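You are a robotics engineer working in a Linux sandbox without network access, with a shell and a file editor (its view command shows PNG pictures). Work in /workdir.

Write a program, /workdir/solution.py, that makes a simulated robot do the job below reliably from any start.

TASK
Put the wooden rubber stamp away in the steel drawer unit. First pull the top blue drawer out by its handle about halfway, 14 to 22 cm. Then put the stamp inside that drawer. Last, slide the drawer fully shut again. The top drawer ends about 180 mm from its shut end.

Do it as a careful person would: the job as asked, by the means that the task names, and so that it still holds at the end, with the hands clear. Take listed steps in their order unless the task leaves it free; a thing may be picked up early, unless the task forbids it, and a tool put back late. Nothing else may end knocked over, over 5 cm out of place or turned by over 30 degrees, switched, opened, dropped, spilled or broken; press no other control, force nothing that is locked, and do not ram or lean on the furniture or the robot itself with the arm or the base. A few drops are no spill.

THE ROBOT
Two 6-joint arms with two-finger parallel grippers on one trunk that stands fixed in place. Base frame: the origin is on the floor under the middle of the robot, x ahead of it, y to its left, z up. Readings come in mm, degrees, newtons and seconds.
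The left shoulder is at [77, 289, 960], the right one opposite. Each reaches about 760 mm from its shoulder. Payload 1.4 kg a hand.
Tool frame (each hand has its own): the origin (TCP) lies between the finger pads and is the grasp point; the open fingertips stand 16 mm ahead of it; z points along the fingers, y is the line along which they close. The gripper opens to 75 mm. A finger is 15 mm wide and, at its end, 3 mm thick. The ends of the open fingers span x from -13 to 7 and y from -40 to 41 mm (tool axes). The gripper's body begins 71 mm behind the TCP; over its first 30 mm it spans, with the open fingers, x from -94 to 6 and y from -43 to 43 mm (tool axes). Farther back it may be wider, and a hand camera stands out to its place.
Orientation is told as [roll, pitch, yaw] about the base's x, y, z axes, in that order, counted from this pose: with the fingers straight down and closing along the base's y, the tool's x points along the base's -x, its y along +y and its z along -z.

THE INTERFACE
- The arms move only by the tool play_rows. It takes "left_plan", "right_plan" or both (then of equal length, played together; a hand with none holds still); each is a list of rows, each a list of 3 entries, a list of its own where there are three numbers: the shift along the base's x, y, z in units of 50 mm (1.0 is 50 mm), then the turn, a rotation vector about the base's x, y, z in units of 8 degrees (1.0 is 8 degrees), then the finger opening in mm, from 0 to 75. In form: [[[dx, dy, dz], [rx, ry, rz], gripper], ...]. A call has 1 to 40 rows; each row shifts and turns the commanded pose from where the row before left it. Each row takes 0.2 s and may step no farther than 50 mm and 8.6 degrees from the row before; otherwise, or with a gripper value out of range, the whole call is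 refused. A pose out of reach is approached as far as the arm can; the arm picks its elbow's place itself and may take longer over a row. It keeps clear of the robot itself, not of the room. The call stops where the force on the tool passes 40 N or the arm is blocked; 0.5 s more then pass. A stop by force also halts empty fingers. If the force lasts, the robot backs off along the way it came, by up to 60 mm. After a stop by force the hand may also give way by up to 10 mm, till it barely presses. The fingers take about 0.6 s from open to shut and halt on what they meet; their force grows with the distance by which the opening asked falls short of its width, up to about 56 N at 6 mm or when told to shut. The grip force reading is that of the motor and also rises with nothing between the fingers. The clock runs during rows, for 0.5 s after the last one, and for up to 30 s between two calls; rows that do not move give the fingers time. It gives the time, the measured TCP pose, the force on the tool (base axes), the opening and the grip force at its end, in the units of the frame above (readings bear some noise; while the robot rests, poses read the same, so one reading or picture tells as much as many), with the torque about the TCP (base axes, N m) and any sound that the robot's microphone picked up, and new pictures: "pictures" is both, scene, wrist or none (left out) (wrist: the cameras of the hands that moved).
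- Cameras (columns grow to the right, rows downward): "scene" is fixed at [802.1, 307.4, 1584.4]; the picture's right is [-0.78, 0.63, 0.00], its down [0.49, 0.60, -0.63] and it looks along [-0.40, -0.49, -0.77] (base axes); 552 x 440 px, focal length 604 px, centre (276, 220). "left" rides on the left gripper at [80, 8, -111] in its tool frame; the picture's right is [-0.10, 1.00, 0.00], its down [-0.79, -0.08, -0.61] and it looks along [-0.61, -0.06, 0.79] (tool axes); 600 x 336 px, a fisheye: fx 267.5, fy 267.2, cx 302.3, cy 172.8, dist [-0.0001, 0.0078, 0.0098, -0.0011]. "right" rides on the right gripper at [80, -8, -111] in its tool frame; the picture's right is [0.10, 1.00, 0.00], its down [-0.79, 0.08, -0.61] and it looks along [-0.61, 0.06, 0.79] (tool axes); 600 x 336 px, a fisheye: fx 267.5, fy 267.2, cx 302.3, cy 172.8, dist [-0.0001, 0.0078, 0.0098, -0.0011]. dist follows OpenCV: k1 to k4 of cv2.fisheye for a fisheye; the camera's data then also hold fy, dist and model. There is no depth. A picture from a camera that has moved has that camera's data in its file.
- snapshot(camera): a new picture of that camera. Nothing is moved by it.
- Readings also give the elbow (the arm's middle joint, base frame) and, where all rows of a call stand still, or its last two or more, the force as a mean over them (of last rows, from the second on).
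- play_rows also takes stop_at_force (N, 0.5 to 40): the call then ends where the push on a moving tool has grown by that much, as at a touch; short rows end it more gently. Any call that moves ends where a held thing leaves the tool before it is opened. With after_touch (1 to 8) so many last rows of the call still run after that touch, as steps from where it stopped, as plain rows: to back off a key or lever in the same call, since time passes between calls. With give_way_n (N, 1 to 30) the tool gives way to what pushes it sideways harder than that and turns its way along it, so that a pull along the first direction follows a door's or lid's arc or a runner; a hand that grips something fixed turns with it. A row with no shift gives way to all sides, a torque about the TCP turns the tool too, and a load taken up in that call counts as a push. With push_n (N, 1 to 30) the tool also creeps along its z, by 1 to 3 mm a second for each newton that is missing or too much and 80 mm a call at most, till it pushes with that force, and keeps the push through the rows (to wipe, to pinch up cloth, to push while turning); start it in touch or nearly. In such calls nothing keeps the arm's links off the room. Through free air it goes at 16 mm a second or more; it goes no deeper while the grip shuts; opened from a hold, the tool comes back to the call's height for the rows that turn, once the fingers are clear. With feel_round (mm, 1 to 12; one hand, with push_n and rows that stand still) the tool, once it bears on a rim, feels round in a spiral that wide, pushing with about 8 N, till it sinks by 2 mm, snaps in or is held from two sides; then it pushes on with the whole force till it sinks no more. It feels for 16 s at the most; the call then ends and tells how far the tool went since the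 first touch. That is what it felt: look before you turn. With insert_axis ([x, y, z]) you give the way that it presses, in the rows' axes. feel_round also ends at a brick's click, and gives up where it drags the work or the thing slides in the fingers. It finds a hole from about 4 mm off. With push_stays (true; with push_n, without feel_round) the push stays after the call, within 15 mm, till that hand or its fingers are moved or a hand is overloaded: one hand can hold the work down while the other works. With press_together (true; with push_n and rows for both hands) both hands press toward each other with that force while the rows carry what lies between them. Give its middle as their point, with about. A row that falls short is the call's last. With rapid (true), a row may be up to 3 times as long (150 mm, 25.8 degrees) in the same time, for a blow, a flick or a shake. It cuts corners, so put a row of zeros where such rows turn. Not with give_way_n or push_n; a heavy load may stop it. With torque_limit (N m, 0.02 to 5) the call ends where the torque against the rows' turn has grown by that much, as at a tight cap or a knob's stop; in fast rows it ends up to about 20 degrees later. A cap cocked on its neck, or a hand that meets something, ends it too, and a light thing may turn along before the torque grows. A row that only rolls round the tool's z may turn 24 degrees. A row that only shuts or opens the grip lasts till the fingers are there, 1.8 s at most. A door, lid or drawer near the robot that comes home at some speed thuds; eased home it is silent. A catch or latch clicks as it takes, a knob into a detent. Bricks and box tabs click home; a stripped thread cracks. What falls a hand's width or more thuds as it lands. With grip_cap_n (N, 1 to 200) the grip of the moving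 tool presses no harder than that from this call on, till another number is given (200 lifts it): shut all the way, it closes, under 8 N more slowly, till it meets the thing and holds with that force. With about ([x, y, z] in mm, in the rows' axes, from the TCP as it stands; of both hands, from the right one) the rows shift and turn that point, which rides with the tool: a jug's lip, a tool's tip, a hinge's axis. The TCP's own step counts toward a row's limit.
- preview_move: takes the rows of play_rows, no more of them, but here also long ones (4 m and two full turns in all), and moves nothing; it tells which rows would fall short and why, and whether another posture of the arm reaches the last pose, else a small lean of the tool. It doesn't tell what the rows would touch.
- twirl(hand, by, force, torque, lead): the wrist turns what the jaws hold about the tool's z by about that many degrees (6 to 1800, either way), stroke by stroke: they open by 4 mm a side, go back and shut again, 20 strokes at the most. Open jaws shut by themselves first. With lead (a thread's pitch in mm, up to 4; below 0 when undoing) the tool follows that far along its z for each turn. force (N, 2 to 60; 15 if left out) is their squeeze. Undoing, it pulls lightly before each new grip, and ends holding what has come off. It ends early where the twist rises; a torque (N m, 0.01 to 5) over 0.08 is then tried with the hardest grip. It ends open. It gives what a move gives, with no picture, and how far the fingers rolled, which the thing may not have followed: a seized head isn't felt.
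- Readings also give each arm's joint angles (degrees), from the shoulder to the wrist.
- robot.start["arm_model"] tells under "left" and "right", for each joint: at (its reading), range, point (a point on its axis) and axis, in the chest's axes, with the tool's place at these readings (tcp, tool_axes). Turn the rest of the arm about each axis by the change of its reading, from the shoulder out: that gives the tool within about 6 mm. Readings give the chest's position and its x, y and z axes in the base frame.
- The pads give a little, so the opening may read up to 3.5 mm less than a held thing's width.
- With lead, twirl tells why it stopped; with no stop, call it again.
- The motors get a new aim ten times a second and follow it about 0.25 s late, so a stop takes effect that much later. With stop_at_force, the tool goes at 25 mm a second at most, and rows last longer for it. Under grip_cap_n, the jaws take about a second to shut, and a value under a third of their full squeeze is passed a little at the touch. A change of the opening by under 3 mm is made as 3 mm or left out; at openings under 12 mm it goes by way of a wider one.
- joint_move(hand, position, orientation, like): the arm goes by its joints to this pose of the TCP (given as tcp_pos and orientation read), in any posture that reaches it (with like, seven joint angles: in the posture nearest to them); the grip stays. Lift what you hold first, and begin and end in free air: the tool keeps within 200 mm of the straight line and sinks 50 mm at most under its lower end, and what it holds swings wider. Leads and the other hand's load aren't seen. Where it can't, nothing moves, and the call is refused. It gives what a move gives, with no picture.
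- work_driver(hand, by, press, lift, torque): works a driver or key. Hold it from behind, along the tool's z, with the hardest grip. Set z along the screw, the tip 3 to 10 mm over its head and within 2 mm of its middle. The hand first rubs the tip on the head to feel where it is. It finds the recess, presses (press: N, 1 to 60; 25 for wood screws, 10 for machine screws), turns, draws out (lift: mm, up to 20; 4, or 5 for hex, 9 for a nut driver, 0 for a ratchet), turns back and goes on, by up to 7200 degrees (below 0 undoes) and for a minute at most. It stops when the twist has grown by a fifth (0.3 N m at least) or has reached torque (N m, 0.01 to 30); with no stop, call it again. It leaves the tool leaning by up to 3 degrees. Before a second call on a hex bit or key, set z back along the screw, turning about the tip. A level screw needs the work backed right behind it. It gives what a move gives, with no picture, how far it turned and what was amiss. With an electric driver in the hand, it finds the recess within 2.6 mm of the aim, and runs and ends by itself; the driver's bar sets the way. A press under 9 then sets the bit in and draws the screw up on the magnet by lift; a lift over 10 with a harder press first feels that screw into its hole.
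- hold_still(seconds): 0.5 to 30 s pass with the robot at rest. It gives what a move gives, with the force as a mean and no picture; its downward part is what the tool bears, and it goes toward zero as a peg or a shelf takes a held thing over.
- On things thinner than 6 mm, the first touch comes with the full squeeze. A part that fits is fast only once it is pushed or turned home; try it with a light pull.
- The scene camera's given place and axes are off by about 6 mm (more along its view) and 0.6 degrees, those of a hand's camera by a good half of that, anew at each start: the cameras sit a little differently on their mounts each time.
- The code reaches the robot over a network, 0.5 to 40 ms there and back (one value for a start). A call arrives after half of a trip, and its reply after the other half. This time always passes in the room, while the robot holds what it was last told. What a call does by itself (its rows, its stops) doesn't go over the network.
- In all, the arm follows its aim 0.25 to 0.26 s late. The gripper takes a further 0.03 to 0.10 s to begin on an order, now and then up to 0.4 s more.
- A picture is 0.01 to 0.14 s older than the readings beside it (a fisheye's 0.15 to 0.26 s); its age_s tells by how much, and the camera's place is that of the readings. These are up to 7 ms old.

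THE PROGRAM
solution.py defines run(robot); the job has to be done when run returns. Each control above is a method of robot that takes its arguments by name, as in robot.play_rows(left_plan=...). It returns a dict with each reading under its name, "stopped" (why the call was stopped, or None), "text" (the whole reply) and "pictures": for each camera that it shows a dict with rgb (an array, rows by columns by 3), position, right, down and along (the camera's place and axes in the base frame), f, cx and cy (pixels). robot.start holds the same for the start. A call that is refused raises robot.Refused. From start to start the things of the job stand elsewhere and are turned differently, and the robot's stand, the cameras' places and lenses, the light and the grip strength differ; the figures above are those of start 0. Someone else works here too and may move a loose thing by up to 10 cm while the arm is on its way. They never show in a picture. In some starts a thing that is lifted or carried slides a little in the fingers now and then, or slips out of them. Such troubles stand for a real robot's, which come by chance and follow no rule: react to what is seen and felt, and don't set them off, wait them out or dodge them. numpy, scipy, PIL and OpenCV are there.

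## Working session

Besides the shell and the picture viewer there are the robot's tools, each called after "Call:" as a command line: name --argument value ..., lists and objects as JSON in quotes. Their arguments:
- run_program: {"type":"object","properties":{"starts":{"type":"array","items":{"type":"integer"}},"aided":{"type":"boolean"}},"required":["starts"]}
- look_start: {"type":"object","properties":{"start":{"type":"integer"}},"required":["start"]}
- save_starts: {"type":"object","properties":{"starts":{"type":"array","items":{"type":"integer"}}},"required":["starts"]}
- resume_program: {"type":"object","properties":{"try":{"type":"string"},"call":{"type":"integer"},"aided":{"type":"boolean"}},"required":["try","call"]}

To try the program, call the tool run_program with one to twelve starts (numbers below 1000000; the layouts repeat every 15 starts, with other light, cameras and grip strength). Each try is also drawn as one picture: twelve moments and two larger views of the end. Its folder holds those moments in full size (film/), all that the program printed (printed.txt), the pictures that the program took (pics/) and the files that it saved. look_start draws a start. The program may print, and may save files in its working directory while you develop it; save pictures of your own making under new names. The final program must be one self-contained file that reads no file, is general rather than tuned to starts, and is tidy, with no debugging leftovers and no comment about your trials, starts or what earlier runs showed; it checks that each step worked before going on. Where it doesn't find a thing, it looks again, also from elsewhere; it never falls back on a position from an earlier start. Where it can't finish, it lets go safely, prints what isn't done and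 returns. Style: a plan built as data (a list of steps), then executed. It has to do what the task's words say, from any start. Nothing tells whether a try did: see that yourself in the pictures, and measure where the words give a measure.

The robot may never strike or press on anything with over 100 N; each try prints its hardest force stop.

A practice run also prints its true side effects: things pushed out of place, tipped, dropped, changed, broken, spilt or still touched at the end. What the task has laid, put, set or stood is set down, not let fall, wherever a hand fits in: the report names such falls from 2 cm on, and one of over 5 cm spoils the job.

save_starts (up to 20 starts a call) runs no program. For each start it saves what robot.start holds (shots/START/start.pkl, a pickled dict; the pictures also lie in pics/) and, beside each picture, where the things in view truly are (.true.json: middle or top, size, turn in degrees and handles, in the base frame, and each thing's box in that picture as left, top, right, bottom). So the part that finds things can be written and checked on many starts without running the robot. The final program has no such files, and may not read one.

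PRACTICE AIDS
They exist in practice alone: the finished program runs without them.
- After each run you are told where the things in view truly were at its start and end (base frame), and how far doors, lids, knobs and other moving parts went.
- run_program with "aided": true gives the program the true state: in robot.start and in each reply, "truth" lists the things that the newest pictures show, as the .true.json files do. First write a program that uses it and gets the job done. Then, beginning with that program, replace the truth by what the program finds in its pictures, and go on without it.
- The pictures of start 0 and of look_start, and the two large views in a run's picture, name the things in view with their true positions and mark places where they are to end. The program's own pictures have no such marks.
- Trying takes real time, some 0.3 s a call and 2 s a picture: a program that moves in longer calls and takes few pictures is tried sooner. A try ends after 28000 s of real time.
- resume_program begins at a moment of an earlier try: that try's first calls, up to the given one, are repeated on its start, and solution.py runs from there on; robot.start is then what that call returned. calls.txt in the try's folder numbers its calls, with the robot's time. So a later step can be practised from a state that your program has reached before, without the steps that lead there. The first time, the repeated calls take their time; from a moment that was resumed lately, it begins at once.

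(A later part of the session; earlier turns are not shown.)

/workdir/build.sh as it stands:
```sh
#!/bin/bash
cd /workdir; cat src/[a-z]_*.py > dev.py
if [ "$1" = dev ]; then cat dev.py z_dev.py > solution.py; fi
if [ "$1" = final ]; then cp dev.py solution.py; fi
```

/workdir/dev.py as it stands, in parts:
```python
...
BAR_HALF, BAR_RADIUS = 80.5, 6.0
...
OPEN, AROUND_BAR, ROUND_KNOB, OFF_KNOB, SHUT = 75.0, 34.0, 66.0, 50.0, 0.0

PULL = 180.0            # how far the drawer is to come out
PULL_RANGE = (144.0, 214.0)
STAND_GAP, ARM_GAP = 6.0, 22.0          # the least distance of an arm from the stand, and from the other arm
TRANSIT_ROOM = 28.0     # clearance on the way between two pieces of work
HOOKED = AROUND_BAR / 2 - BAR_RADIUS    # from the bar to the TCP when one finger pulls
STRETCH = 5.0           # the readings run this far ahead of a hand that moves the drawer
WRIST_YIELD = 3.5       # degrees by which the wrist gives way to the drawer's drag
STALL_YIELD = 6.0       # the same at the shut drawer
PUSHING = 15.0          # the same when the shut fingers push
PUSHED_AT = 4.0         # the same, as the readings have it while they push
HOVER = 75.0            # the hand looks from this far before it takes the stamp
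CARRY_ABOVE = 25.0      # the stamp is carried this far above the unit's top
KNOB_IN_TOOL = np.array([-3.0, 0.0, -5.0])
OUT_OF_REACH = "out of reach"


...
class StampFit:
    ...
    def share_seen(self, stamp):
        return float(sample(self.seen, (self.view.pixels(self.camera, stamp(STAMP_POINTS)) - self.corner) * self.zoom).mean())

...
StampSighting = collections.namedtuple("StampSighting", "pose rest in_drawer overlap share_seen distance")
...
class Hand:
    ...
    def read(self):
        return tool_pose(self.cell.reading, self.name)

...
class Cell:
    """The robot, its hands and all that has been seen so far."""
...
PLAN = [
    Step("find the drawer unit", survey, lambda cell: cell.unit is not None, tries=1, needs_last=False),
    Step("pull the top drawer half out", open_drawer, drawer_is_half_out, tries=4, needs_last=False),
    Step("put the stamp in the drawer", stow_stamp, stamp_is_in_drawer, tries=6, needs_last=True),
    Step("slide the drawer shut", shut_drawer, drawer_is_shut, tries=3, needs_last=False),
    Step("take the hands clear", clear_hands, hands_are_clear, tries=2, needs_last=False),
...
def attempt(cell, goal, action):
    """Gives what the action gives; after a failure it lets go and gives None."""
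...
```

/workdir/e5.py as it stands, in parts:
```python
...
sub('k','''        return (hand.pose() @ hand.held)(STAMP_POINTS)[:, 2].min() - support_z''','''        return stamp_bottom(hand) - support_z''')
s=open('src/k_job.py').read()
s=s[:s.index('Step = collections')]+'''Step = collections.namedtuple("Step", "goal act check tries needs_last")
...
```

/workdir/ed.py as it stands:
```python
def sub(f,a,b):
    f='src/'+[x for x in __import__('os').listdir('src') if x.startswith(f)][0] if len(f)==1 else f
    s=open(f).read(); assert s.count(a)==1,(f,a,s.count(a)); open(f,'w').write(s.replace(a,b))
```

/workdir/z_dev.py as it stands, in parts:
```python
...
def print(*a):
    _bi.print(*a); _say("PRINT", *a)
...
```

```bash
cd /workdir && cat src/d_search.py src/e_stamp.py src/f_clutter.py src/g_arm.py
```

```text
def face_evidence(view, pixels):
    """How well pixels go with the unit's blue front, its grey top and its grey sides."""
    light, blue_red, blue_green, green_red = (
        sample(layer, pixels) for layer in (view.light, view.blue_red, view.blue_green, view.green_red))
    blue = (blue_red > 0.4) & (blue_green > 0.12) & (green_red > 0.45 * blue_green)
    green = (green_red > 0.1) & (blue_green < -0.04)
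    red = green_red < -0.15
    bright = ~blue & ~green & ~red & (light > np.log(100))
    front = 3.0 * blue - 2.0 * green - 1.0 * bright - 1.0 * red
    top = 0.7 * bright + 0.7 * red - 2.0 * green - 3.0 * blue
    side = -0.5 * green - 0.3 * bright - 0.5 * red
    return np.stack([front, side, top], -1)


def rough_unit_poses(views, count):
    """The floor poses of the unit that explain the colours of the views best."""
    low, high = box((SLAB_BACK, FRONT_U), (-SLAB_HALF, SLAB_HALF), (FRONTS_BOTTOM, TOP_Z))
    probes = []
    for view in views:
        rows, columns = np.mgrid[5:view.usable.shape[0]:13, 5:view.usable.shape[1]:13]
        pixels = np.stack([columns.ravel(), rows.ravel()], -1).astype(float)
        pixels = pixels[view.shows(pixels)]
        probes.append((view.camera.p, view.rays(pixels) @ view.camera.R.T, face_evidence(view, pixels)))

    def scores(places, yaw):
        total, axes = np.zeros(len(places)), turn(yaw * EZ)
        for origin, rays, evidence in probes:
            origins = ((origin - places) @ axes).astype(np.float32)[:, None]
            local = (rays @ axes).astype(np.float32)
            depth, face = ray_box(origins, local, low.astype(np.float32), high.astype(np.float32))
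            face = np.where((face == 0) & (local[:, 0] > 0), 1, face)
            total += (evidence[np.arange(len(rays)), face] * np.isfinite(depth)).sum(1)
        return total

    def best_place(xs, ys, yaw):
        places = np.array(list(itertools.product(xs, ys, [0.0])))
        total = scores(places, yaw)
        return total.max(), *places[total.argmax(), :2], yaw

    coarse = sorted((best_place(np.arange(100, 750, 45.0), np.arange(-540, 550, 45.0), yaw)
                     for yaw in np.radians(np.arange(60, 301, 15))), reverse=True)
    near = np.arange(-36, 37, 9.0)
    fine = [max(best_place(x + near, y + near, yaw + more) for more in np.radians(np.arange(-9, 10, 3)))
            for _, x, y, yaw in coarse[:count]]
    return [floor_pose(*found[1:]) for found in sorted(fine, reverse=True)]


def surveyed_unit(sightings):
    """The unit's floor pose from (view, camera pose in the unit's frame, weight) sightings."""
    def misfit(x, y, yaw):
        place, errors = floor_pose(x, y, yaw), []
        for view, camera, weight in sightings:
            seen = place @ camera
            if view.mount is None:
                errors += [(seen.p - view.camera.p) / 9, turn_between(view.camera.R, seen.R) / np.radians(0.6)]
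            else:
                errors += [((seen @ view.mount.inverse()).p - view.tool.p) / 7,
                           turn_between(view.camera.R, seen.R) / np.radians(2.5)]
            errors[-2:] = [weight * error for error in errors[-2:]]
        return np.concatenate(errors)

    view, camera, _ = max(sightings, key=lambda sighting: sighting[2])
    first = view.camera @ camera.inverse()
    middle = first((0, 0, BAR_Z))
    guess = (middle[0], middle[1], np.arctan2(first.R[1, 0], first.R[0, 0]))
    return floor_pose(*least_squares(lambda numbers: misfit(*numbers), guess, loss="soft_l1", x_scale=(5, 5, 0.01)).x)


def find_unit(views):
    """The unit's floor pose and the sightings that show it, or None where no view shows it clearly."""
    fits = [UnitFit(view) for view in views]
    for place in rough_unit_poses(views, 3):
        for shift, degrees in ((22, 4), (10, 3)):
            sightings = []
            for fit in fits:
                view = fit.view
                match = fit.solve(place.inverse() @ view.camera, 0, shift, degrees, 0, tries=6)
                count, edges = match.fitting.sum(), EdgePoints(view, match.camera, 0, 6)
                if count > 60 and match.share() > 0.5 and (edges.kind != LIGHT).sum() > 25:
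                    sightings.append((view, match.camera, min(1.0, count / 200)))
            if not sightings:
                break
            place = surveyed_unit(sightings)
        if any(weight > 0.6 for _, _, weight in sightings):
            return place, sightings
    return None


# ---------------------------------------------------------------- finding the stamp

def ring(radius, z, count=16):
    angles = np.arange(count) * 2 * np.pi / count
    return np.stack([radius * np.cos(angles), radius * np.sin(angles), np.full(count, float(z))], -1)


def brick(half_x, ys, zs):
    return np.array(list(itertools.product((-half_x, half_x), ys, zs)), float)


# The stamp's parts, each as the corners of a convex body. The origin is the middle of the knob,
# z points up the grip and x along the block. All but the label and the rubber die are of wood.
KNOB = np.vstack([ring(KNOB_RADIUS * np.cos(up), KNOB_RADIUS * np.sin(up), 20)
                  for up in np.radians(range(-30, 91, 15))] + [ring(6.5, -25)])
NECK = np.vstack([ring(8.5, -44), ring(6.5, -25)])
BLOCK = brick(31, (-13.5, 13.5), (-57, -44))
LABEL = brick(26.5, (13.5,), (-57, -47))
DIE = brick(29, (-12, 12), (-62, -57))
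STAMP_POINTS = np.vstack([KNOB, NECK, BLOCK, DIE])
SOLE = np.array([[(x, y, -57.0) for x in range(-30, 31, 5)] for y in range(-18, 19, 6)])     # lines along the block
STAMP_MIDDLE = np.array([0.0, 0.0, -28.0])
RESTS = [("standing", np.eye(3))] + [(kind, turn_deg(axis, side * degrees)) for side in (1, -1)
                                     for kind, axis, degrees in (("on its side", EX, 87), ("on its end", EY, 72))]


def wood_share(view):
    """Per pixel, from 0 to 1: how much it has the colour of the stamp's wood."""
    warm, yellow = -view.green_red, -view.blue_green
    wooden = (warm > 0.35 * yellow) & (warm < 1.45 * yellow) & (warm < 0.5) & (yellow < 0.72)
    return (np.clip((warm + yellow - 0.13) / 0.34, 0, 1) * wooden).astype(np.float32)


def centroid(image):
    moments = cv2.moments(image)
    return np.array([moments["m10"], moments["m01"]]) / (moments["m00"] + 1e-6)


class StampFit:
    """Matches the stamp's outline with one patch of wood colour in a view."""

    def __init__(self, view, camera, wood, patch, seen):
        self.view, self.camera = view, camera
        rows, columns = np.nonzero(patch)
        self.middle = np.array([columns.mean(), rows.mean()])
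        margin = int(1.2 * np.sqrt(len(rows))) + 6
        self.corner = np.maximum([columns.min() - margin, rows.min() - margin], 0)
        window = np.s_[self.corner[1]:rows.max() + margin, self.corner[0]:columns.max() + margin]
        self.zoom = int(np.clip(90 / np.sqrt(len(rows)), 1, 4))
        self.wood, self.seen = (cv2.resize(layer[window].astype(np.float32), None, fx=self.zoom, fy=self.zoom)
                                for layer in (wood * cv2.dilate(patch, np.ones((5, 5), np.uint8)), seen))
        self.wood *= self.seen
        self.area = self.wood.sum()

    def outline(self, stamp):
        """Where wood would show with the stamp at this pose; the parts are painted from far to near."""
        _, side, height = stamp.inverse()(self.camera.p)
        grip, block = [(KNOB, 1), (NECK, 1)], [(BLOCK, 1)] + ([(LABEL, 0)] if side > LABEL[0, 1] else [])
        parts = grip + block + [(DIE, 0)] if height < BLOCK[0, 2] else block + grip
        drawn = np.zeros(self.wood.shape, np.uint8)
        for corners, wooden in parts:
            pixels = (self.view.pixels(self.camera, stamp(corners)) - self.corner + 0.5) * self.zoom - 0.5
            cv2.fillConvexPoly(drawn, cv2.convexHull(np.round(pixels * 8).astype(np.int32)), wooden, cv2.LINE_8, 3)
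        return drawn > 0

    def overlap(self, stamp):
        drawn = self.outline(stamp)
        common = self.wood[drawn].sum()
        return common / (self.seen[drawn].sum() + self.area - common + 1e-6)

    def share_seen(self, stamp):
        return float(sample(self.seen, (self.view.pixels(self.camera, stamp(STAMP_POINTS)) - self.corner) * self.zoom).mean())

    def resting(self, support_z, rest, yaw):
        """The stamp at rest on a level surface, with the middle of its outline on that of the patch."""
        axes = turn(yaw * EZ) @ rest
        middle = axes @ STAMP_MIDDLE
        height = support_z - (STAMP_POINTS @ axes.T)[:, 2].min() + middle[2]

        def under(pixel):
            ray = self.camera.R @ self.view.rays(pixel)
            return Pose(self.camera.p + ray * (height - self.camera.p[2]) / min(ray[2], -1e-3) - middle, axes)

        drawn = self.outline(under(self.middle)) * self.seen
        return under(self.middle + (centroid(self.wood) - centroid(drawn)) / self.zoom if drawn.any() else self.middle)

    def refine(self, stamp, moves, costs=None):
        """Pattern search along `moves` (rows of shift and turn); `costs` hold it near where it began."""
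        costs = np.zeros(len(moves)) if costs is None else np.asarray(costs)

        def score(amounts):
            return self.overlap(stamp.nudged(amounts @ moves, stamp.p)) - costs @ amounts ** 2

        amounts = np.zeros(len(moves))
        best = score(amounts)
        for size in (2, 1, 0.5, 0.25, 0.12):
            for _ in range(8):
                before = best
                for step in size * np.vstack([np.eye(len(moves)), -np.eye(len(moves))]):
                    tried = score(amounts + step)
                    if tried > best:
                        best, amounts = tried, amounts + step
                if best <= before:
                    break
        return stamp.nudged(amounts @ moves, stamp.p), best

    def at_rest(self, support_z):
        """The best pose at rest on a surface: (overlap, kind of rest, pose)."""
        sight = self.camera.R @ self.view.rays(self.middle)
        moves = np.array([[3, 0, 0, 0, 0, 0], [0, 3, 0, 0, 0, 0], [0, 0, 0, 0, 0, 0.15], [*(3 * sight), 0, 0, 0]])
        found = []
        for kind, rest in RESTS:
            guesses = [self.resting(support_z, rest, yaw) for yaw in np.radians(range(0, 360, 20))]
            overlaps = np.array([self.overlap(guess) for guess in guesses])
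            peaks = overlaps * (overlaps >= np.maximum(np.roll(overlaps, 1), np.roll(overlaps, -1)))
            for index in np.argsort(peaks + overlaps)[-3 if kind == "standing" else -2:]:
                stamp, overlap = self.refine(guesses[index], moves, (0, 0, 0, 0.004))
                found.append((overlap, kind, stamp))
        return max(found, key=lambda fit: fit[0])


def wood_patches(view, camera):
    """A StampFit for each of the larger patches of wood colour in a view."""
    wood = wood_share(view)
    mask = cv2.morphologyEx(((wood > 0.5) & (view.usable > 0)).astype(np.uint8), cv2.MORPH_OPEN, np.ones((2, 2)))
    robot = (view.light < np.log(75)) & (np.abs(view.blue_red) < 0.2) & (view.mount is None)
    seen = (view.usable > 0) & ~(cv2.morphologyEx(robot.astype(np.uint8), cv2.MORPH_OPEN, np.ones((7, 7))) > 0)
    count, labels, stats, _ = cv2.connectedComponentsWithStats(cv2.dilate(mask, np.ones((5, 5), np.uint8)))
    patches = [mask * (labels == label) for label in 1 + np.argsort(-stats[1:, cv2.CC_STAT_AREA])[:8]]
    return [StampFit(view, camera, wood, patch, seen) for patch in patches if patch.sum() >= 60]


StampSighting = collections.namedtuple("StampSighting", "pose rest in_drawer overlap share_seen distance")


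def find_stamp(view, camera, opening):
    """The stamp at rest on the unit's top or in its drawer, or None."""
    supports = [(False, TOP_Z, box((SLAB_BACK, SLAB_FRONT + 15), (-SLAB_HALF - 15, SLAB_HALF + 15), (0, 2000)))]
    if opening > 60:
        supports.append((True, FLOOR_Z, box((WELL_BACK + opening, WELL_FRONT + opening), (-WELL_HALF, WELL_HALF), (0, 2000))))
    found = []
    for fit in wood_patches(view, camera):
        for in_drawer, support_z, region in supports:
            guess = fit.resting(support_z, np.eye(3), 0.0)
            if box_distance(guess.p, *region) > 40 or fit.overlap(guess) < 0.15:
                continue
            overlap, rest, stamp = fit.at_rest(support_z)
            middle = stamp(STAMP_MIDDLE)
            hidden = any(ray_box(camera.p, middle - camera.p, *part)[0] < 1 for part in unit_boxes(opening)[1:3])
            if overlap > 0.55 and not hidden and box_distance(middle, *region) < 0:
                found.append(StampSighting(stamp, rest, in_drawer, overlap, fit.share_seen(stamp),
                                           np.linalg.norm(stamp.p - camera.p)))
    return max(found, key=lambda sighting: sighting.overlap * min(1, sighting.share_seen + 0.3), default=None)


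def follow_stamp(view, camera, guess):
    """The stamp's pose near where it is expected, whether it rests or is held, and the overlap with the picture."""
    wood, near = wood_share(view), np.zeros(view.usable.shape, np.uint8)
    cv2.fillConvexPoly(near, cv2.convexHull(view.pixels(camera, guess(STAMP_POINTS)).astype(np.int32)), 1)
    patch = (wood > 0.5) * view.usable * cv2.dilate(near, np.ones((51, 51), np.uint8))
    if patch.sum() < 200:
        return guess, 0.0
    across = unit(np.cross(guess.p - camera.p, camera.R[:, 1]))
    shifts = np.array([across, unit(np.cross(across, guess.p - camera.p)), unit(guess.p - camera.p)])
    moves = np.block([[3 * shifts, np.zeros((3, 3))], [np.zeros((3, 3)), 0.1 * guess.R.T]])
    return StampFit(view, camera, wood, patch, view.usable).refine(guess, moves, (0, 0, 0.004, 0.003, 0.003, 0.001))


# ---------------------------------------------------------------- other things on the unit and in the drawer

def plane_grid(us, vs):
    return np.stack(np.meshgrid(us, vs, [0.0], indexing="ij"), -1)[:, :, 0]


class Clutter:
    """Gathers where the red tray and the spray bottle stand on the unit's top."""

    def __init__(self):
        self.grid = plane_grid(np.arange(SLAB_BACK, SLAB_FRONT, 6), np.arange(-SLAB_HALF, SLAB_HALF, 6))
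        self.tray = np.zeros(self.grid.shape[:2], bool)
        self.bottle_votes = np.zeros(self.grid.shape[:2], np.float32)

    def add(self, view, camera):
        if camera.p[2] < TOP_Z + 140:
            return
        warm, yellow = -view.green_red, -view.blue_green
        red = (warm > 0.45) & (yellow < 0.35 * warm)
        orange = (warm > 0.35) & (yellow > 0.55) & (yellow > 0.6 * warm)
        white = (np.abs(view.blue_red) < 0.3) & (np.abs(view.blue_green) < 0.12) & (view.light > np.log(90))
        cold = view.green_red > 0.13

        def share(mask, heights):
            pixels = view.pixels(camera, self.grid[:, :, None] + np.outer(TOP_Z + np.array(heights), EZ))
            return sample((mask & (view.usable > 0)).astype(np.float32), pixels).mean(-1)

        columns = (share(red, (6, 25, 45, 64)) > 0.9).astype(np.uint8)
        self.tray &= share(white, (0, 6, 25)) < 0.9
        self.tray |= cv2.morphologyEx(columns, cv2.MORPH_OPEN, np.ones((4, 4))) > 0
        body = (130, 150, 170, 190)
        collar = share(cv2.dilate(orange.astype(np.uint8), np.ones((3, 3))) > 0, (212, 218, 224))
        votes = collar * share(white, body) - share(cold | red, body + (218, 255))
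        self.bottle_votes += cv2.GaussianBlur(votes.astype(np.float32), (0, 0), 1.0)

    def boxes(self, cautious=False):
        """Boxes round the things; `cautious` allows for a bottle not yet seen, level with the tray."""
        found = []
        if self.tray.any():
            cells = self.grid[self.tray]
            found.append((cells.min(0) + (-12, -12, TOP_Z), cells.max(0) + (12, 12, TOP_Z + 72)))
        if self.bottle_votes.max() > 0.4:
            middle = self.grid.reshape(-1, 3)[self.bottle_votes.argmax()]
            found.append((middle + (-65, -50, TOP_Z), middle + (65, 50, TOP_Z + 275)))
        elif cautious and found:
            found.append(box((SLAB_BACK, found[0][1][0] - 40), (-SLAB_HALF, SLAB_HALF), (TOP_Z, TOP_Z + 275)))
        return found


class DrawerFloor:
    """Gathers which parts of the drawer's floor are bare, in the frame of the shut drawer."""

    CELL = 2.0

    def __init__(self):
        self.us = np.arange(WELL_FRONT - 230, WELL_FRONT, self.CELL)
        self.vs = np.arange(-WELL_HALF, WELL_HALF, self.CELL)
        self.marks = np.zeros((len(self.us), len(self.vs)), np.float32)
        self.seen = np.zeros(self.marks.shape, bool)

    def add(self, view, camera, opening):
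        points = plane_grid(self.us + opening, self.vs) + FLOOR_Z * EZ
        pixels = view.pixels(camera, points)
        seen = view.shows(pixels)
        for part in unit_boxes(opening)[1:3] + well_walls(opening):
            seen &= ray_box(camera.p, points - camera.p, *part)[0] > 1
        seen = cv2.erode(seen.astype(np.uint8), np.ones((9, 9)), borderValue=0) > 0
        light = sample(view.light, pixels)
        detail = np.abs(cv2.GaussianBlur(light, (0, 0), 0.8) - cv2.GaussianBlur(light, (0, 0), 2.0))
        marks = np.clip(detail / 0.02 - 0.75, 0, 1) * (sample(wood_share(view), pixels) < 0.2)
        self.marks = np.where(seen & ~self.seen, marks, self.marks)
        self.seen |= seen

    def unsteadiness(self, soles):
        """For soles (..., lines, points, 3): 0 on bare floor, 0.5 across other things, 1 with one long side on them."""
        marks = np.where(self.seen, self.marks, 0.06).astype(np.float32)
        cells = (soles[..., 1::-1] - (self.vs[0], self.us[0])) / self.CELL
        near, under = (sample(cv2.GaussianBlur(marks, (0, 0), blur / self.CELL), cells).max(-1) for blur in (8, 3))
        return np.minimum(3 * near.max(-1), 0.5) + np.ptp(np.clip(under - 0.1, 0, 0.5), axis=-1)


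# ---------------------------------------------------------------- the arms

class Arm:
    """Closed-form kinematics. Angles: heading, shoulder, elbow, wrist pitch, wrist yaw, roll."""

    def __init__(self, start, hand):
        model = start["arm_model"][hand]
        chest = Pose(start["chest position"], np.array(start["chest axes"]).T)
        base, shoulder, _, elbow, wrist, on_yaw, on_roll = chest(model["point"])
        tool = chest @ Pose(model["tcp"], np.array(model["tool_axes"]).T)
        yaw_axis = chest.R @ model["axis"][5]
        centre = on_roll + tool.R[:, 2] * ((on_yaw - on_roll) @ tool.R[:, 2])
        centre = on_yaw + yaw_axis * ((centre - on_yaw) @ yaw_axis)
        self.base = np.array([base[0], base[1], shoulder[2]])
        self.lead = np.linalg.norm((shoulder - base)[:2])
        self.upper, self.fore, self.neck = (np.linalg.norm(link) for link in
                                            (elbow - shoulder, wrist - elbow, centre - wrist))
        self.crank = np.radians(model["at"][3]) - np.arccos(unit(elbow - shoulder) @ unit(wrist - elbow))
        self.centre = tool.inverse()(centre)
        limits = np.radians(model["range"])[[0, 1, 3, 4, 5, 6]]
        limits[0] = np.radians((-140, 140))
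        limits[2, 0] = self.crank
        limits[4] -= limits[4].mean()
        self.limits = limits

    def solve(self, places, axes):
        """Joint angles for tool poses, and the degrees left to the nearest joint limit (below 0: no reach)."""
        centre = places + axes @ self.centre - self.base
        heading = np.arctan2(centre[..., 1], centre[..., 0])
        ahead, aside = self._plane(heading)
        x, z = axes[..., 0], axes[..., 2]
        pitch = np.arctan2((z * ahead).sum(-1), z[..., 2]) % (2 * np.pi)
        out = (centre * ahead).sum(-1) - self.lead - self.neck * np.sin(pitch)
        up = centre[..., 2] - self.neck * np.cos(pitch)
        cosine = (out ** 2 + up ** 2 - self.upper ** 2 - self.fore ** 2) / (2 * self.upper * self.fore)
        bend = np.arccos(np.clip(cosine, -1, 1))
        shoulder = np.arctan2(out, up) - np.arctan2(self.fore * np.sin(bend), self.upper + self.fore * np.cos(bend))
        elbow = bend + self.crank
        crest = self._along(ahead, pitch - np.pi / 2)
        angles = np.stack([heading, shoulder, elbow, pitch - shoulder - elbow,
                           np.arcsin(np.clip((z * aside).sum(-1), -1, 1)),
                           np.arctan2(-(x * np.cross(z, crest)).sum(-1), -(x * crest).sum(-1))], -1)
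        return angles, np.where(cosine < 1, self.slack(angles), -90 * cosine)

    def slack(self, angles):
        room = np.degrees(np.minimum(angles - self.limits[:, 0], self.limits[:, 1] - angles))
        return (room * (1, 1, 0.5, 1, 1, 1)).min(-1)

    @staticmethod
    def _plane(heading):
        ahead = np.stack([np.cos(heading), np.sin(heading), 0 * heading], -1)
        return ahead, np.cross(EZ, ahead)

    @staticmethod
    def _along(ahead, angle):
        return np.sin(angle)[..., None] * ahead + np.cos(angle)[..., None] * EZ

    def forward(self, angles):
        """The tool's places and axes, and the arm's links as spheres (centres, radii)."""
        heading, shoulder, elbow, wrist, yaw, roll = np.moveaxis(angles, -1, 0)
        ahead, aside = self._plane(heading)
        at_shoulder = self.base + self.lead * ahead
        at_elbow = at_shoulder + self.upper * self._along(ahead, shoulder)
        at_wrist = at_elbow + self.fore * self._along(ahead, shoulder + elbow - self.crank)
        pitch = shoulder + elbow + wrist
        neck, crest = self._along(ahead, pitch), self._along(ahead, pitch - np.pi / 2)
        centre = at_wrist + self.neck * neck
        z = np.cos(yaw)[..., None] * neck + np.sin(yaw)[..., None] * aside
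        x = -np.cos(roll)[..., None] * crest - np.sin(roll)[..., None] * np.cross(z, crest)
        axes = np.stack([x, np.cross(z, x), z], -1)
        forearm = at_elbow + 60 * self._along(ahead, shoulder + elbow - np.pi / 2)
        links = [(at_shoulder + share * (at_elbow - at_shoulder), 28) for share in (0.45, 0.7)]
        links += [(forearm + share * (at_wrist - forearm), 28) for share in (0.2, 0.4, 0.6, 0.8)]
        links += [(at_elbow, 42), (forearm, 40), (at_wrist, 38)]
        links += [(at_wrist + side * aside + out * ahead, 14) for side in (-24, 24) for out in (-20, 20)]
        links += [(centre + crest * out, 31) for out in (45, 66)]
        links += [(centre + 84 * crest + down * neck + side * aside, 14)
                  for down, side in ((0, -20), (17, -11), (17, 11), (0, 20))]
        links += [(centre + z * down, 30) for down in (-22, 0, 25, 50, 68)]
        return (centre - axes @ self.centre, axes,
                np.stack([link[0] for link in links], -2), np.array([link[1] for link in links], float))


def gripper_spheres(width, held=None):
    """The gripper, its camera and a held stamp as spheres in the tool frame (centres, radii)."""
    parts = [(90, 0, -116, 19), (60, 0, -116, 7), (30, 0, -116, 7)]
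    for side in (1, -1):
        parts += [(x, side * (width / 2 + 18), -62, 8) for x in (3, -28, -56, -84)]
        parts += [(-30, side * (width / 2 + 8), -35, 7), (-3, side * (width / 2 + 2), 0, 7)]
        parts += [(x, side * 36, z, 7) for x in (0, -44, -87) for z in (-78, -94)]
    if held is not None:
        parts += [(*held((x, 0, -48)), 15) for x in (-19, 0, 19)]
    parts = np.array(parts, float)
    return parts[:, :3], parts[:, 3]


def eased(rows):
    """Shares of a way, one for each row, that begin and end gently; `rows` is its length at full speed."""
    ramp = [speed for speed in (0.35, 0.7) if rows > 2 * speed + 0.5]
    speeds = np.array(ramp + [1.0] * max(int(np.ceil(rows - 2 * sum(ramp))), 0 if ramp else 1) + ramp[::-1])
    return np.cumsum(speeds) / speeds.sum()
```

```bash
cd /workdir && cat src/j_plan.py z_dev.py ed.py sm.sh
```

```text
# ---------------------------------------------------------------- choosing hands and poses

def grid(*values):
    """Every combination of the values, as one array for each."""
    return [column.ravel().astype(float) for column in np.meshgrid(*values, indexing="ij")]


def turns_about(axis, degrees):
    return turn(np.radians(degrees)[..., None] * axis)


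def handle_axes(flip, lean, sway):
    """Fingers from above that close across the bar: leaning out from the front and swaying along the bar."""
    return turns_about(EY, lean) @ turns_about(EZ, -90 * flip) @ TOOL_DOWN @ turns_about(EY, sway)


def at_bar(axes, flip, along, opening, out=0.0, back=0.0):
    """The tool's places with the bar between the pads, or `out` mm behind them, or `back` mm ahead of them."""
    bar = np.stack(np.broadcast_arrays(opening, along, BAR_Z), -1)
    return bar + (flip * out)[..., None] * axes[..., 1] + (3 - back) * axes[..., 2]


HandleGrip = collections.namedtuple("HandleGrip", "hand flip lean sway along out reach")


def grip_pose(grip, opening, back=0.0):
    flip, lean, sway = np.array([grip.flip, grip.lean, grip.sway])
    axes = handle_axes(flip, lean, sway)
    return Pose(at_bar(axes, flip, grip.along, opening, grip.out, back), axes)


def grip_variants(like, sways, leans):
    """Grips to choose from, as arrays of flip, sway, along and lean; with `like`, only the lean is free."""
    if like:
        return grid([like.flip], [like.sway], [like.along], leans)
    return grid((1, -1), sways, (-35, 0, 35), leans)


def plan_pull(cell, like=None):
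    """The hand and grip for the handle, and how far out that grip can pull."""
    flip, sway, along, lean = grip_variants(like, range(-30, 31, 10), range(6, 49, 3))
    axes, things = handle_axes(flip, lean, sway), cell.clutter.boxes()
    cost = 0.004 * np.abs(lean - 27) + 0.003 * np.abs(sway) + 0.001 * np.abs(along)
    choices = []
    for hand in [like.hand] if like else cell.hands:
        def margins(opening, back, width):
            return hand.pose_margins(at_bar(axes, flip, along, opening, back=back), axes, width,
                                     cell.furniture(opening) + things)

        least = np.min([margins(cell.opening, back, AROUND_BAR) for back in (0, 35, 70)], 0)
        for reach in np.arange(PULL - 90, PULL + 1, 15):
            least = np.min([least, margins(reach + 15, 0, 2 * BAR_RADIUS), margins(reach + 3, 53, AROUND_BAR)], 0)
            worth = np.minimum(least, 1.4) - cost - (reach < PULL) * (0.45 + 0.002 * (PULL - reach))
            best = worth.argmax()
            choices.append((worth[best], least[best],
                            HandleGrip(hand, flip[best], lean[best], sway[best], along[best], 0.0, reach)))
    _, margin, grip = max(choices, key=lambda choice: choice[0])
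    if margin < 0.1:
        raise Failure("neither hand reaches the handle")
    return grip


def plan_hook(cell, grip):
    """Near the robot's stand: how to go on, more upright, with one finger behind the bar. None if no further."""
    flip, lean, sway = grid([grip.flip], np.arange(-2, grip.lean + 1, 1.0), grip.sway + np.array((-10, 0, 10, 20)))
    axes = handle_axes(flip, lean, sway)
    for reach in np.arange(PULL, cell.opening + 4, -4):
        places = at_bar(axes, flip, grip.along, reach, out=HOOKED)
        margins = np.min([grip.hand.pose_margins(places, axes, AROUND_BAR, cell.furniture(reach), 12.0),
                          grip.hand.pose_margins(places + 3 * EX, axes, AROUND_BAR, []),
                          grip.hand.pose_margins(places - 50 * axes[:, :, 2], axes, AROUND_BAR, []) + 0.4], 0)
        best = (np.minimum(margins, 1.2) - 0.004 * np.abs(sway - grip.sway)).argmax()
        if margins[best] > np.interp(reach, (PULL - 24, PULL - 4), (0.1, 0.7)):
            return grip._replace(lean=lean[best], sway=sway[best], out=HOOKED, reach=reach)
    return None


def push_lean(first_lean, travelled):
    """A hand that has to begin upright leans out as the drawer makes room."""
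    return np.clip(first_lean + travelled / 3.6, first_lean, np.maximum(first_lean, 26))


def plan_push(cell, like=None):
    """The hand and pose from which shut fingers push on the handle."""
    flip, sway, along, lean = grip_variants(like, range(-50, 51, 10), range(-14, 33, 2))
    cost = 0.008 * np.abs(lean - 24) + 0.004 * np.abs(sway) + 0.001 * np.abs(along)
    stand_off = PUSHING + 4 + 1.1 * np.maximum(-lean, 0)
    things, choices = cell.clutter.boxes(), []
    for hand in [like.hand] if like else cell.hands:
        def margins(opening, out, back=0, yielded=0, gives=0):
            axes = handle_axes(flip, push_lean(lean, cell.opening - opening) - yielded, sway)
            return hand.pose_margins(at_bar(axes, flip, along, opening, out, back), axes, SHUT,
                                     cell.furniture(max(opening - gives, 0)) + things)

        least = np.min([margins(cell.opening, stand_off, back) for back in (0, 30, 60)]
                       + [margins(opening, PUSHING, gives=12) for opening in np.linspace(cell.opening, 0, 5)]
                       + [margins(0, PUSHED_AT, -4, STALL_YIELD), margins(0, PUSHING + 25, 60)], 0)
        worth = np.minimum(least, 1.3) - cost + 0.15 * (hand is cell.worker)
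        best = worth.argmax()
        choices.append((worth[best], least[best],
                        HandleGrip(hand, flip[best], lean[best], sway[best], along[best], stand_off[best], 0.0)))
    _, margin, grip = max(choices, key=lambda choice: choice[0])
    if margin < -0.3:
        raise Failure("neither hand reaches the open drawer's handle")
    return grip


def plan_set_down(cell, hand, held, level, yaws=np.arange(0, 360, 15)):
    """The best tool pose, and its worth, for setting the stamp down in the drawer.

    `held` is the stamp's pose in the tool frame, and `level` are tool axes with which it would rest.
    """
    far, near = SLAB_FRONT + 45, WELL_FRONT + cell.opening - 42
    yaw, u, v = grid(yaws, np.linspace(far, max(near, far), 5), np.arange(-140, 141, 10))
    axes = turns_about(EZ, yaw) @ level
    corners = (Pose(axes=level) @ held)(STAMP_POINTS)
    middle = np.append((corners.min(0) + corners.max(0))[:2] / 2, corners[:, 2].min())
    spots = np.stack([u, v, 0 * u + FLOOR_Z], -1)
    places = spots - turns_about(EZ, yaw) @ middle
    boxes = unit_boxes(cell.opening) + well_walls(cell.opening) + cell.clutter.boxes()
    soles = (Pose(axes=level) @ held)(SOLE) @ turns_about(EZ, -yaw)[:, None] + places[:, None, None]
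    walls = np.min([u - SLAB_FRONT, WELL_FRONT + cell.opening - u, WELL_HALF - np.abs(v)], 0)
    least = np.minimum((walls - np.linalg.norm((corners - middle)[:, :2], axis=1).max()) / 10, 1.4)
    for rise in (0, 50, 110, 170, TOP_Z + CARRY_ABOVE - FLOOR_Z):
        alive = least > -0.2
        least[alive] = np.minimum(least[alive], hand.pose_margins(places[alive] + rise * EZ, axes[alive], OFF_KNOB, boxes))
    roll = hand.arm.solve(*hand.as_read(places, axes))[0][:, 5]
    cost = cell.floor.unsteadiness(soles - cell.opening * EX) + 0.001 * np.abs(u - (far + near) / 2) + 0.05 * np.abs(roll)
    worth = least - cost - (least < 0.3)
    best = worth.argmax()
    return Pose(places[best], axes[best]), worth[best], least[best]


def plan_carry(cell, hand, goal):
    """Tool poses on a clear way to `goal` that keeps the stamp level, and over the unit or its drawer."""
    start, shares = hand.pose(), np.linspace(0, 1, 30)[:, None]
    swing = goal.R @ start.R.T
    yaw = np.arctan2(swing[1, 0] - swing[0, 1], swing[0, 0] + swing[1, 1])
    tilts = turn(shares * turn_between(turn(yaw * EZ) @ start.R, goal.R))
    boxes = unit_boxes(cell.opening) + cell.clutter.boxes(cautious=True)
    ways = []
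    for way_round, bend, rise, lateness in itertools.product((0, 1), (0, -1, 1), (0, 150), (1, 2.5, 0.5)):
        bulge = (goal.p - start.p) * (bend, -bend, 0) / 2 + rise * EZ
        places = start.p + shares * (goal.p - start.p) + 2 * shares * (1 - shares) * bulge
        axes = tilts @ turn(shares ** lateness * (yaw - way_round * np.sign(yaw) * 2 * np.pi) * EZ) @ start.R
        margin = hand.pose_margins(places, axes, hand.gap(), boxes)[2:-2].min()
        overhang = np.max((np.abs(places[:, 1]) - WELL_HALF + 40) * (places[:, 0] > SLAB_FRONT - 30), initial=0)
        cost = 0.1 * way_round + 0.05 * abs(bend) + 0.003 * rise + 0.02 * (lateness != 1) + 0.01 * overhang
        ways.append((min(margin, 1.2) - cost, margin, places, axes))
    _, margin, places, axes = max(ways, key=lambda way: way[0])
    if margin < -0.2:
        raise Failure("no clear way from the stamp to the drawer")
    return [Pose(*pose) for pose in zip(places, axes)]


def pick_pose(sighting, axes):
    """The tool's pose for taking the stamp by its knob; at a lying stamp the fingertips stay off the surface."""
    place = sighting.pose.p - axes @ KNOB_IN_TOOL
    if sighting.rest != "standing":
        place = sighting.pose.p - axes @ (KNOB_IN_TOOL[0], 0, 3)
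    return Pose(place, axes)


def pick_way(sighting, pose):
    """The poses from which the hand looks at the stamp and goes down to it."""
    if not sighting.in_drawer:
        return [pose.shifted(-back * pose.R[:, 2]) for back in (HOVER, 36, 0)]
    return [pose.shifted(rise * EZ) for rise in (TOP_Z + 50 - pose.p[2], 120, HOVER, 0)]


def pick_width(sighting):
    return OFF_KNOB if sighting.in_drawer else ROUND_KNOB


def plan_pick(cell, sighting):
    """The hand and tool axes that can take the stamp and set it down in the drawer."""
    standing = sighting.rest == "standing"
    shank = sighting.pose.R[:, 2]
    yaws = np.arange(0, 360, 15.0) if standing else \
        np.degrees(np.arctan2(shank[1], shank[0])) + np.array([0, 180, -20, 160, 20, 200])
    boxes = unit_boxes(cell.opening)[1:3] + well_walls(cell.opening) + cell.clutter.boxes(cautious=True)
    options = []
    for hand, sway, lean in itertools.product(cell.hands, range(-40, 41, 10), (0, -8, 8, -16, 16)):
        axes = turns_about(EZ, yaws) @ TOOL_DOWN @ turn_deg(EY, sway) @ turn_deg(EX, lean)
        ways = [pick_way(sighting, pick_pose(sighting, one)) for one in axes]
        places = np.array([[pose.p for pose in way + [way[-1].shifted(CARRY_ABOVE * EZ)]] for way in ways])
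        least = hand.pose_margins(places, np.repeat(axes[:, None], places.shape[1], 1), pick_width(sighting),
                                  boxes, 15.0 if standing else 11.0).min(1)
        roll = hand.arm.solve(*hand.as_read(places[:, -1], axes))[0][:, 5]
        cost = 0.006 * abs(sway) + 0.012 * abs(lean) + 0.06 * np.abs(roll) + 0.1 * (hand is not cell.worker)
        worth = np.minimum(least, 1.5) - cost
        for best in np.argsort(-worth)[:1 if standing else 2]:
            options.append((worth[best], least[best], hand, axes[best]))
    chosen = (-np.inf, None, None)
    for worth, least, hand, axes in sorted(options, key=lambda option: -option[0])[:30]:
        if least < 0.15 or min(worth, 1.2) + 0.2 * worth <= chosen[0]:
            continue
        held = pick_pose(sighting, axes).inverse() @ sighting.pose
        _, place_worth, place_margin = plan_set_down(cell, hand, held, axes, np.arange(0, 360, 30))
        total = min(worth, place_worth) + 0.2 * worth
        if place_margin > 0.15 and total > chosen[0]:
            chosen = (total, hand, axes)
    if chosen[1] is None:
        raise Failure("neither hand can take the stamp to the drawer")
    return chosen[1:]


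def plan_view(cell, targets, avoid=()):
    """The hand and the pose above the unit whose camera sees the points `targets` best."""
    middle = np.mean(targets, 0)
    yaw, tilt, back, height = grid(np.arange(0, 360, 20), (0, -15), (0, 50, 100, 150), (840, 880, 930))
    axes = turns_about(EZ, yaw) @ TOOL_DOWN @ turns_about(EY, tilt)
    places = middle * (1, 1, 0) + back[:, None] * axes[:, :, 0] * (1, 1, 0) + height[:, None] * EZ
    choices = []
    for hand in cell.hands:
        view = cell.lenses[hand.name]
        cameras = places + axes @ view.mount.p
        pixels = view.project((targets - cameras[:, None]) @ (axes @ view.mount.R))
        shown = view.shows(pixels)
        shown &= ~behind_platform(cell.unit(cameras)[:, None], (targets - cameras[:, None]) @ cell.unit.R.T)
        for part in unit_boxes(cell.opening)[1:3]:
            shown &= ray_box(cameras[:, None], targets - cameras[:, None], *part)[0] > 1
        margins = hand.pose_margins(places, axes, hand.width, cell.obstacles(), TRANSIT_ROOM)
        effort = np.linalg.norm(hand.arm.solve(*hand.as_read(places, axes))[0] - hand.angles(), axis=1)
        worth = shown.mean(1) + 0.2 * (hand is cell.worker) - 0.08 * effort - 0.0005 * height - 3 * np.maximum(1 - margins, 0)
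        for earlier in avoid:
            worth -= np.linalg.norm(cameras - earlier, axis=1) < 90
        best = worth.argmax()
        choices.append((worth[best], margins[best], hand, Pose(places[best], axes[best])))
    _, margin, hand, pose = max(choices, key=lambda choice: choice[0])
    if margin < 0.5:
        raise Failure("no place to look from")
    return hand, pose




# ======================= development instrumentation (not part of the final program)
import pickle as _pk, time as _tm, traceback as _tb, builtins as _bi
np.set_printoptions(precision=1, suppress=True, linewidth=170)
_LOG, _EV, _F = [], [], open("trace.txt", "w") if False else None
def _say(*a):
    global _F
    if _F is None: _F = open("trace.txt", "w")
    _bi.print(*a, file=_F, flush=True)
def print(*a):
    _bi.print(*a); _say("PRINT", *a)
class _Spy:
    def __init__(s, robot):
        s._r, s.start, s.Refused = robot, robot.start, robot.Refused
        _LOG.append(("start", {}, robot.start))
    def __getattr__(s, name):
        f = getattr(s._r, name)
        def call(**k):
            r = f(**k); _LOG.append((name, k, r)); return r
        return call
def _true(name):
    for _, _, r in _LOG[::-1][:2]:
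        for t in r.get("truth", []):
            if t["name"] == name and "centre" in t: return t
def _trueunit():
    d = [t for t in _LOG[0][2].get("truth", []) if t["name"] == "top drawer" and "axis" in t]
    if not d: return None
    d = d[0]; a = np.round(np.arctan2(d["axis"][1], d["axis"][0]) / (np.pi / 4)) * np.pi / 4
    return floor_pose(d["handles"][0][0], d["handles"][0][1], a)
def _wrap(owner, name, after):
    f = getattr(owner, name) if not isinstance(owner, dict) else owner[name]
    def g(*a, **k):
        t = _tm.process_time(); r = f(*a, **k); after(r, _tm.process_time() - t, *a, **k); return r
    if isinstance(owner, dict): owner[name] = g
    else: setattr(owner, name, g)
def _play(r, dt, h, poses, *a, **k):
    rd = h.read(); R = h.cell.reading
    U = h.cell.unit.R if h.cell.unit else np.eye(3)
    d = _true("top drawer")
    extra = [l for l in R["text"].split("\n") if l and not l.startswith(("left_", "right_", "chest", "clock")) and "joints allow" not in l]
    _say(len(_LOG) - 1, h.name[0], "t%.1f" % R["clock"], "at", h.pose().p if h.cell.unit else rd.p, "lag", (rd.p - h.command.p) @ U, "%.1fd" % rd.apart(h.command)[1],
         "F", np.array(R[h.name + "_force"]) @ U, "w", R[h.name + "_width"], "op", d and d.get("now"), r or "", extra or "")
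_wrap(Hand, "play", _play)
def _solve(r, dt, fit, camera, opening, *a, **k):
    global _last; _last = r
_wrap(UnitFit, "solve", _solve)
def _look(r, dt, c, h, *a, **k):
    d = _true("top drawer")
    _EV.append(("look", len(_LOG) - 1, h.name, r[1].p, r[1].R, c.opening, r[2]))
    _say("  LOOK", len(_LOG) - 1, r[2], "n%.0f s%.2f m%.2f" % (_last.score(), _last.share(), _last.share(_last.moves)), "op %.1f" % c.opening, "true", d and d.get("now"), "shift", h.shift @ c.unit.R,
         "twist", np.degrees(Rotation.from_matrix(h.twist).as_rotvec()) @ c.unit.R, "%.1fs" % dt)
_wrap(Cell, "look", _look)
def _truestamp():
    t, U = _true("rubber stamp"), _trueunit()
    return t and U and U.inverse()(t["centre"])
def _mid(p):
    c = p(STAMP_POINTS); return (c.min(0) + c.max(0)) / 2
def _fs(r, dt, view, *a):
    _EV.append(("stamp", len(_LOG) - 1, view.name, r and (r.pose.p, r.pose.R)))
    _say("  STAMP", view.name, r and (_mid(r.pose), r.rest, r.in_drawer, round(float(r.overlap), 2), round(r.share_seen, 2)), "true", _truestamp(), "%.1fs" % dt)
_wrap(globals(), "find_stamp", _fs)
def _fo(r, dt, view, camera, guess):
    tool = camera @ view.mount.inverse(); held = tool.inverse() @ r[0]
    _EV.append(("stamp", len(_LOG) - 1, view.name, (r[0].p, r[0].R)))
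    _say("  FOLLOW", _mid(r[0]), "ov %.2f" % r[1], "in tool", held.p, "tilt %.1f" % np.degrees(np.arccos(min(r[0].R[2, 2], 1))), "true", _truestamp(), "%.1fs" % dt)
_wrap(globals(), "follow_stamp", _fo)
def _short(r):
    if isinstance(r, Hand): return r.name
    if isinstance(r, Pose): return (r.p, "z", r.R[:, 2].round(2).tolist(), "x", r.R[:, 0].round(2).tolist())
    if isinstance(r, np.ndarray) and r.shape == (3, 3): return ("z", r[:, 2].round(2).tolist(), "x", r[:, 0].round(2).tolist())
    if isinstance(r, tuple): return [_short(x) for x in r]
    if isinstance(r, list): return len(r)
    return round(float(r), 2) if isinstance(r, (float, np.floating, np.integer)) else r
for _n in [n for n in list(globals()) if n.startswith("plan_")]:
    _wrap(globals(), _n, lambda r, dt, *a, _n=_n, **k: None if _n == "plan_set_down" and len(a) > 4 else _say("  " + _n, _short(r), "%.1fs" % dt))
_wrap(Hand, "route", lambda r, dt, *a, **k: _say("  route %.1fs" % dt))
def _fu(r, dt, *a):
    U = _trueunit()
    _say("  UNIT", r and (r[0].p, [(v.name, round(w, 2)) for v, _, w in r[1]]), "err", r and U and np.array(r[0].apart(U)), "%.1fs" % dt)
_wrap(globals(), "find_unit", _fu)
_run = run
def run(robot):
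    try:
        _run(_Spy(robot))
    except Exception:
        print(_tb.format_exc()[-900:])
    _pk.dump((_LOG, _EV), open("log.pkl", "wb"))
def sub(f,a,b):
    f='src/'+[x for x in __import__('os').listdir('src') if x.startswith(f)][0] if len(f)==1 else f
    s=open(f).read(); assert s.count(a)==1,(f,a,s.count(a)); open(f,'w').write(s.replace(a,b))
#!/bin/bash
for r in "$@"; do echo "== $r"; grep -E "STAMP|FOLLOW|PRINT|LOOK [0-9]+ False|heard|\[\"|\['" runs/$r/trace.txt | grep -v "plan_" | sed -e 's/array//g' -e 's/np.float64//g' | cut -c1-190; done
```

```bash
cd /workdir && cat > e10.py <<'EOF'
from ed import sub
s=open('src/k_job.py').read()
i=s.index('def run(robot):')
s=s[:i]+'''def work_through(cell, plan):
    """Repeats each step till its check passes, going back where the one before has come undone; gives what is left."""
    index, tried = 0, collections.Counter()
    while index < len(plan) and tried[index] < plan[index].tries:
        step = plan[index]
        tried[index] += 1
        attempt(cell, step.goal, step.act)
        if attempt(cell, step.goal, step.check):
            index += 1
        elif step.needs_last and not attempt(cell, step.goal, plan[index - 1].check):
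            index -= 1
    return plan[index:]


def run(robot):
    cell = Cell(robot)
    undone = work_through(cell, PLAN)
    if len(undone) > 1 and cell.unit is not None:
        undone = undone[:-1] + work_through(cell, PLAN[-1:])
    if undone:
        print("Not done: " + "; ".join(step.goal for step in undone) + ".")
    else:
        print("The stamp is in the top drawer, and the drawer is shut.")
'''
open('src/k_job.py','w').write(s)
sub('e','"pose rest in_drawer overlap share_seen distance"','"pose rest in_drawer overlap share_seen"')
sub('e','''StampSighting(stamp, rest, in_drawer, overlap, fit.share_seen(stamp),
                                           np.linalg.norm(stamp.p - camera.p)))''','''StampSighting(stamp, rest, in_drawer, overlap, fit.share_seen(stamp)))''')
sub('a','''PULL = 180.0            # how far the drawer is to come out
PULL_RANGE = (144.0, 214.0)
STAND_GAP, ARM_GAP = 6.0, 22.0          # the least distance of an arm from the stand, and from the other arm
TRANSIT_ROOM = 28.0     # clearance on the way between two pieces of work
HOOKED = AROUND_BAR / 2 - BAR_RADIUS    # from the bar to the TCP when one finger pulls
STRETCH = 5.0           # the readings run this far ahead of a hand that moves the drawer
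WRIST_YIELD = 3.5       # degrees by which the wrist gives way to the drawer's drag
STALL_YIELD = 6.0       # the same at the shut drawer
PUSHING = 15.0          # the same when the shut fingers push
PUSHED_AT = 4.0         # the same, as the readings have it while they push
HOVER = 75.0            # the hand looks from this far before it takes the stamp
CARRY_ABOVE = 25.0      # the stamp is carried this far above the unit's top
KNOB_IN_TOOL = np.array([-3.0, 0.0, -5.0])
OUT_OF_REACH = "out of reach"
''','''# Clearances.
STAND_GAP = 6.0         # the least distance of an arm from the robot's stand
ARM_GAP = 22.0          # the least distance between the arms
TRANSIT_ROOM = 28.0     # room kept on the way between two pieces of work

# Moving the drawer.
PULL = 180.0            # how far the drawer is to come out
PULL_RANGE = (144.0, 214.0)
HOOKED = 11.0           # from the bar to the TCP when one finger of the half-open hand pulls
PUSHING = 15.0          # from the bar to the TCP when the shut fingers push
PUSHED_AT = 4.0         # that distance as the readings of the loaded arm have it
STRETCH = 5.0           # the readings run this far ahead of a hand that moves the drawer
WRIST_YIELD = 3.5       # degrees by which the wrist gives way to the drawer's drag
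STALL_YIELD = 6.0       # degrees by which it gives way at the shut drawer

# Moving the stamp.
HOVER = 75.0            # the hand looks from this far before it takes the stamp
CARRY_ABOVE = 25.0      # the stamp is carried this far above the unit's top
KNOB_IN_TOOL = np.array([-3.0, 0.0, -5.0])

OUT_OF_REACH = "out of reach"
''')
EOF
python e10.py && grep -n "\.distance" src/*.py z_dev.py sim*.py; ./build.sh dev && awk 'length>120{print FILENAME": "FNR": "length}' src/*.py; python -m pyflakes dev.py 2>/dev/null | head; for r in runs/015*; do echo $r $(grep -o "thud[^']*" $r/trace.txt | head -3); done
```

```text
src/a_head.py:13:from scipy.spatial.distance import cdist
src/c_unit.py: 138: 121
src/e_stamp.py: 72: 126
src/e_stamp.py: 140: 126
src/h_hand.py: 49: 121
src/h_hand.py: 83: 124
src/h_hand.py: 89: 122
src/j_plan.py: 126: 123
src/j_plan.py: 128: 122
src/j_plan.py: 225: 126
runs/015_start268851
runs/015_start376963
runs/015_start556787
runs/015_start654156
runs/015_start684700
runs/015_start724994 thud
runs/015_start776847 thud
runs/015_start778821 thud
runs/015_start834811 thud
runs/015_start883388
runs/015_start968126
runs/015_start989220 thud
```

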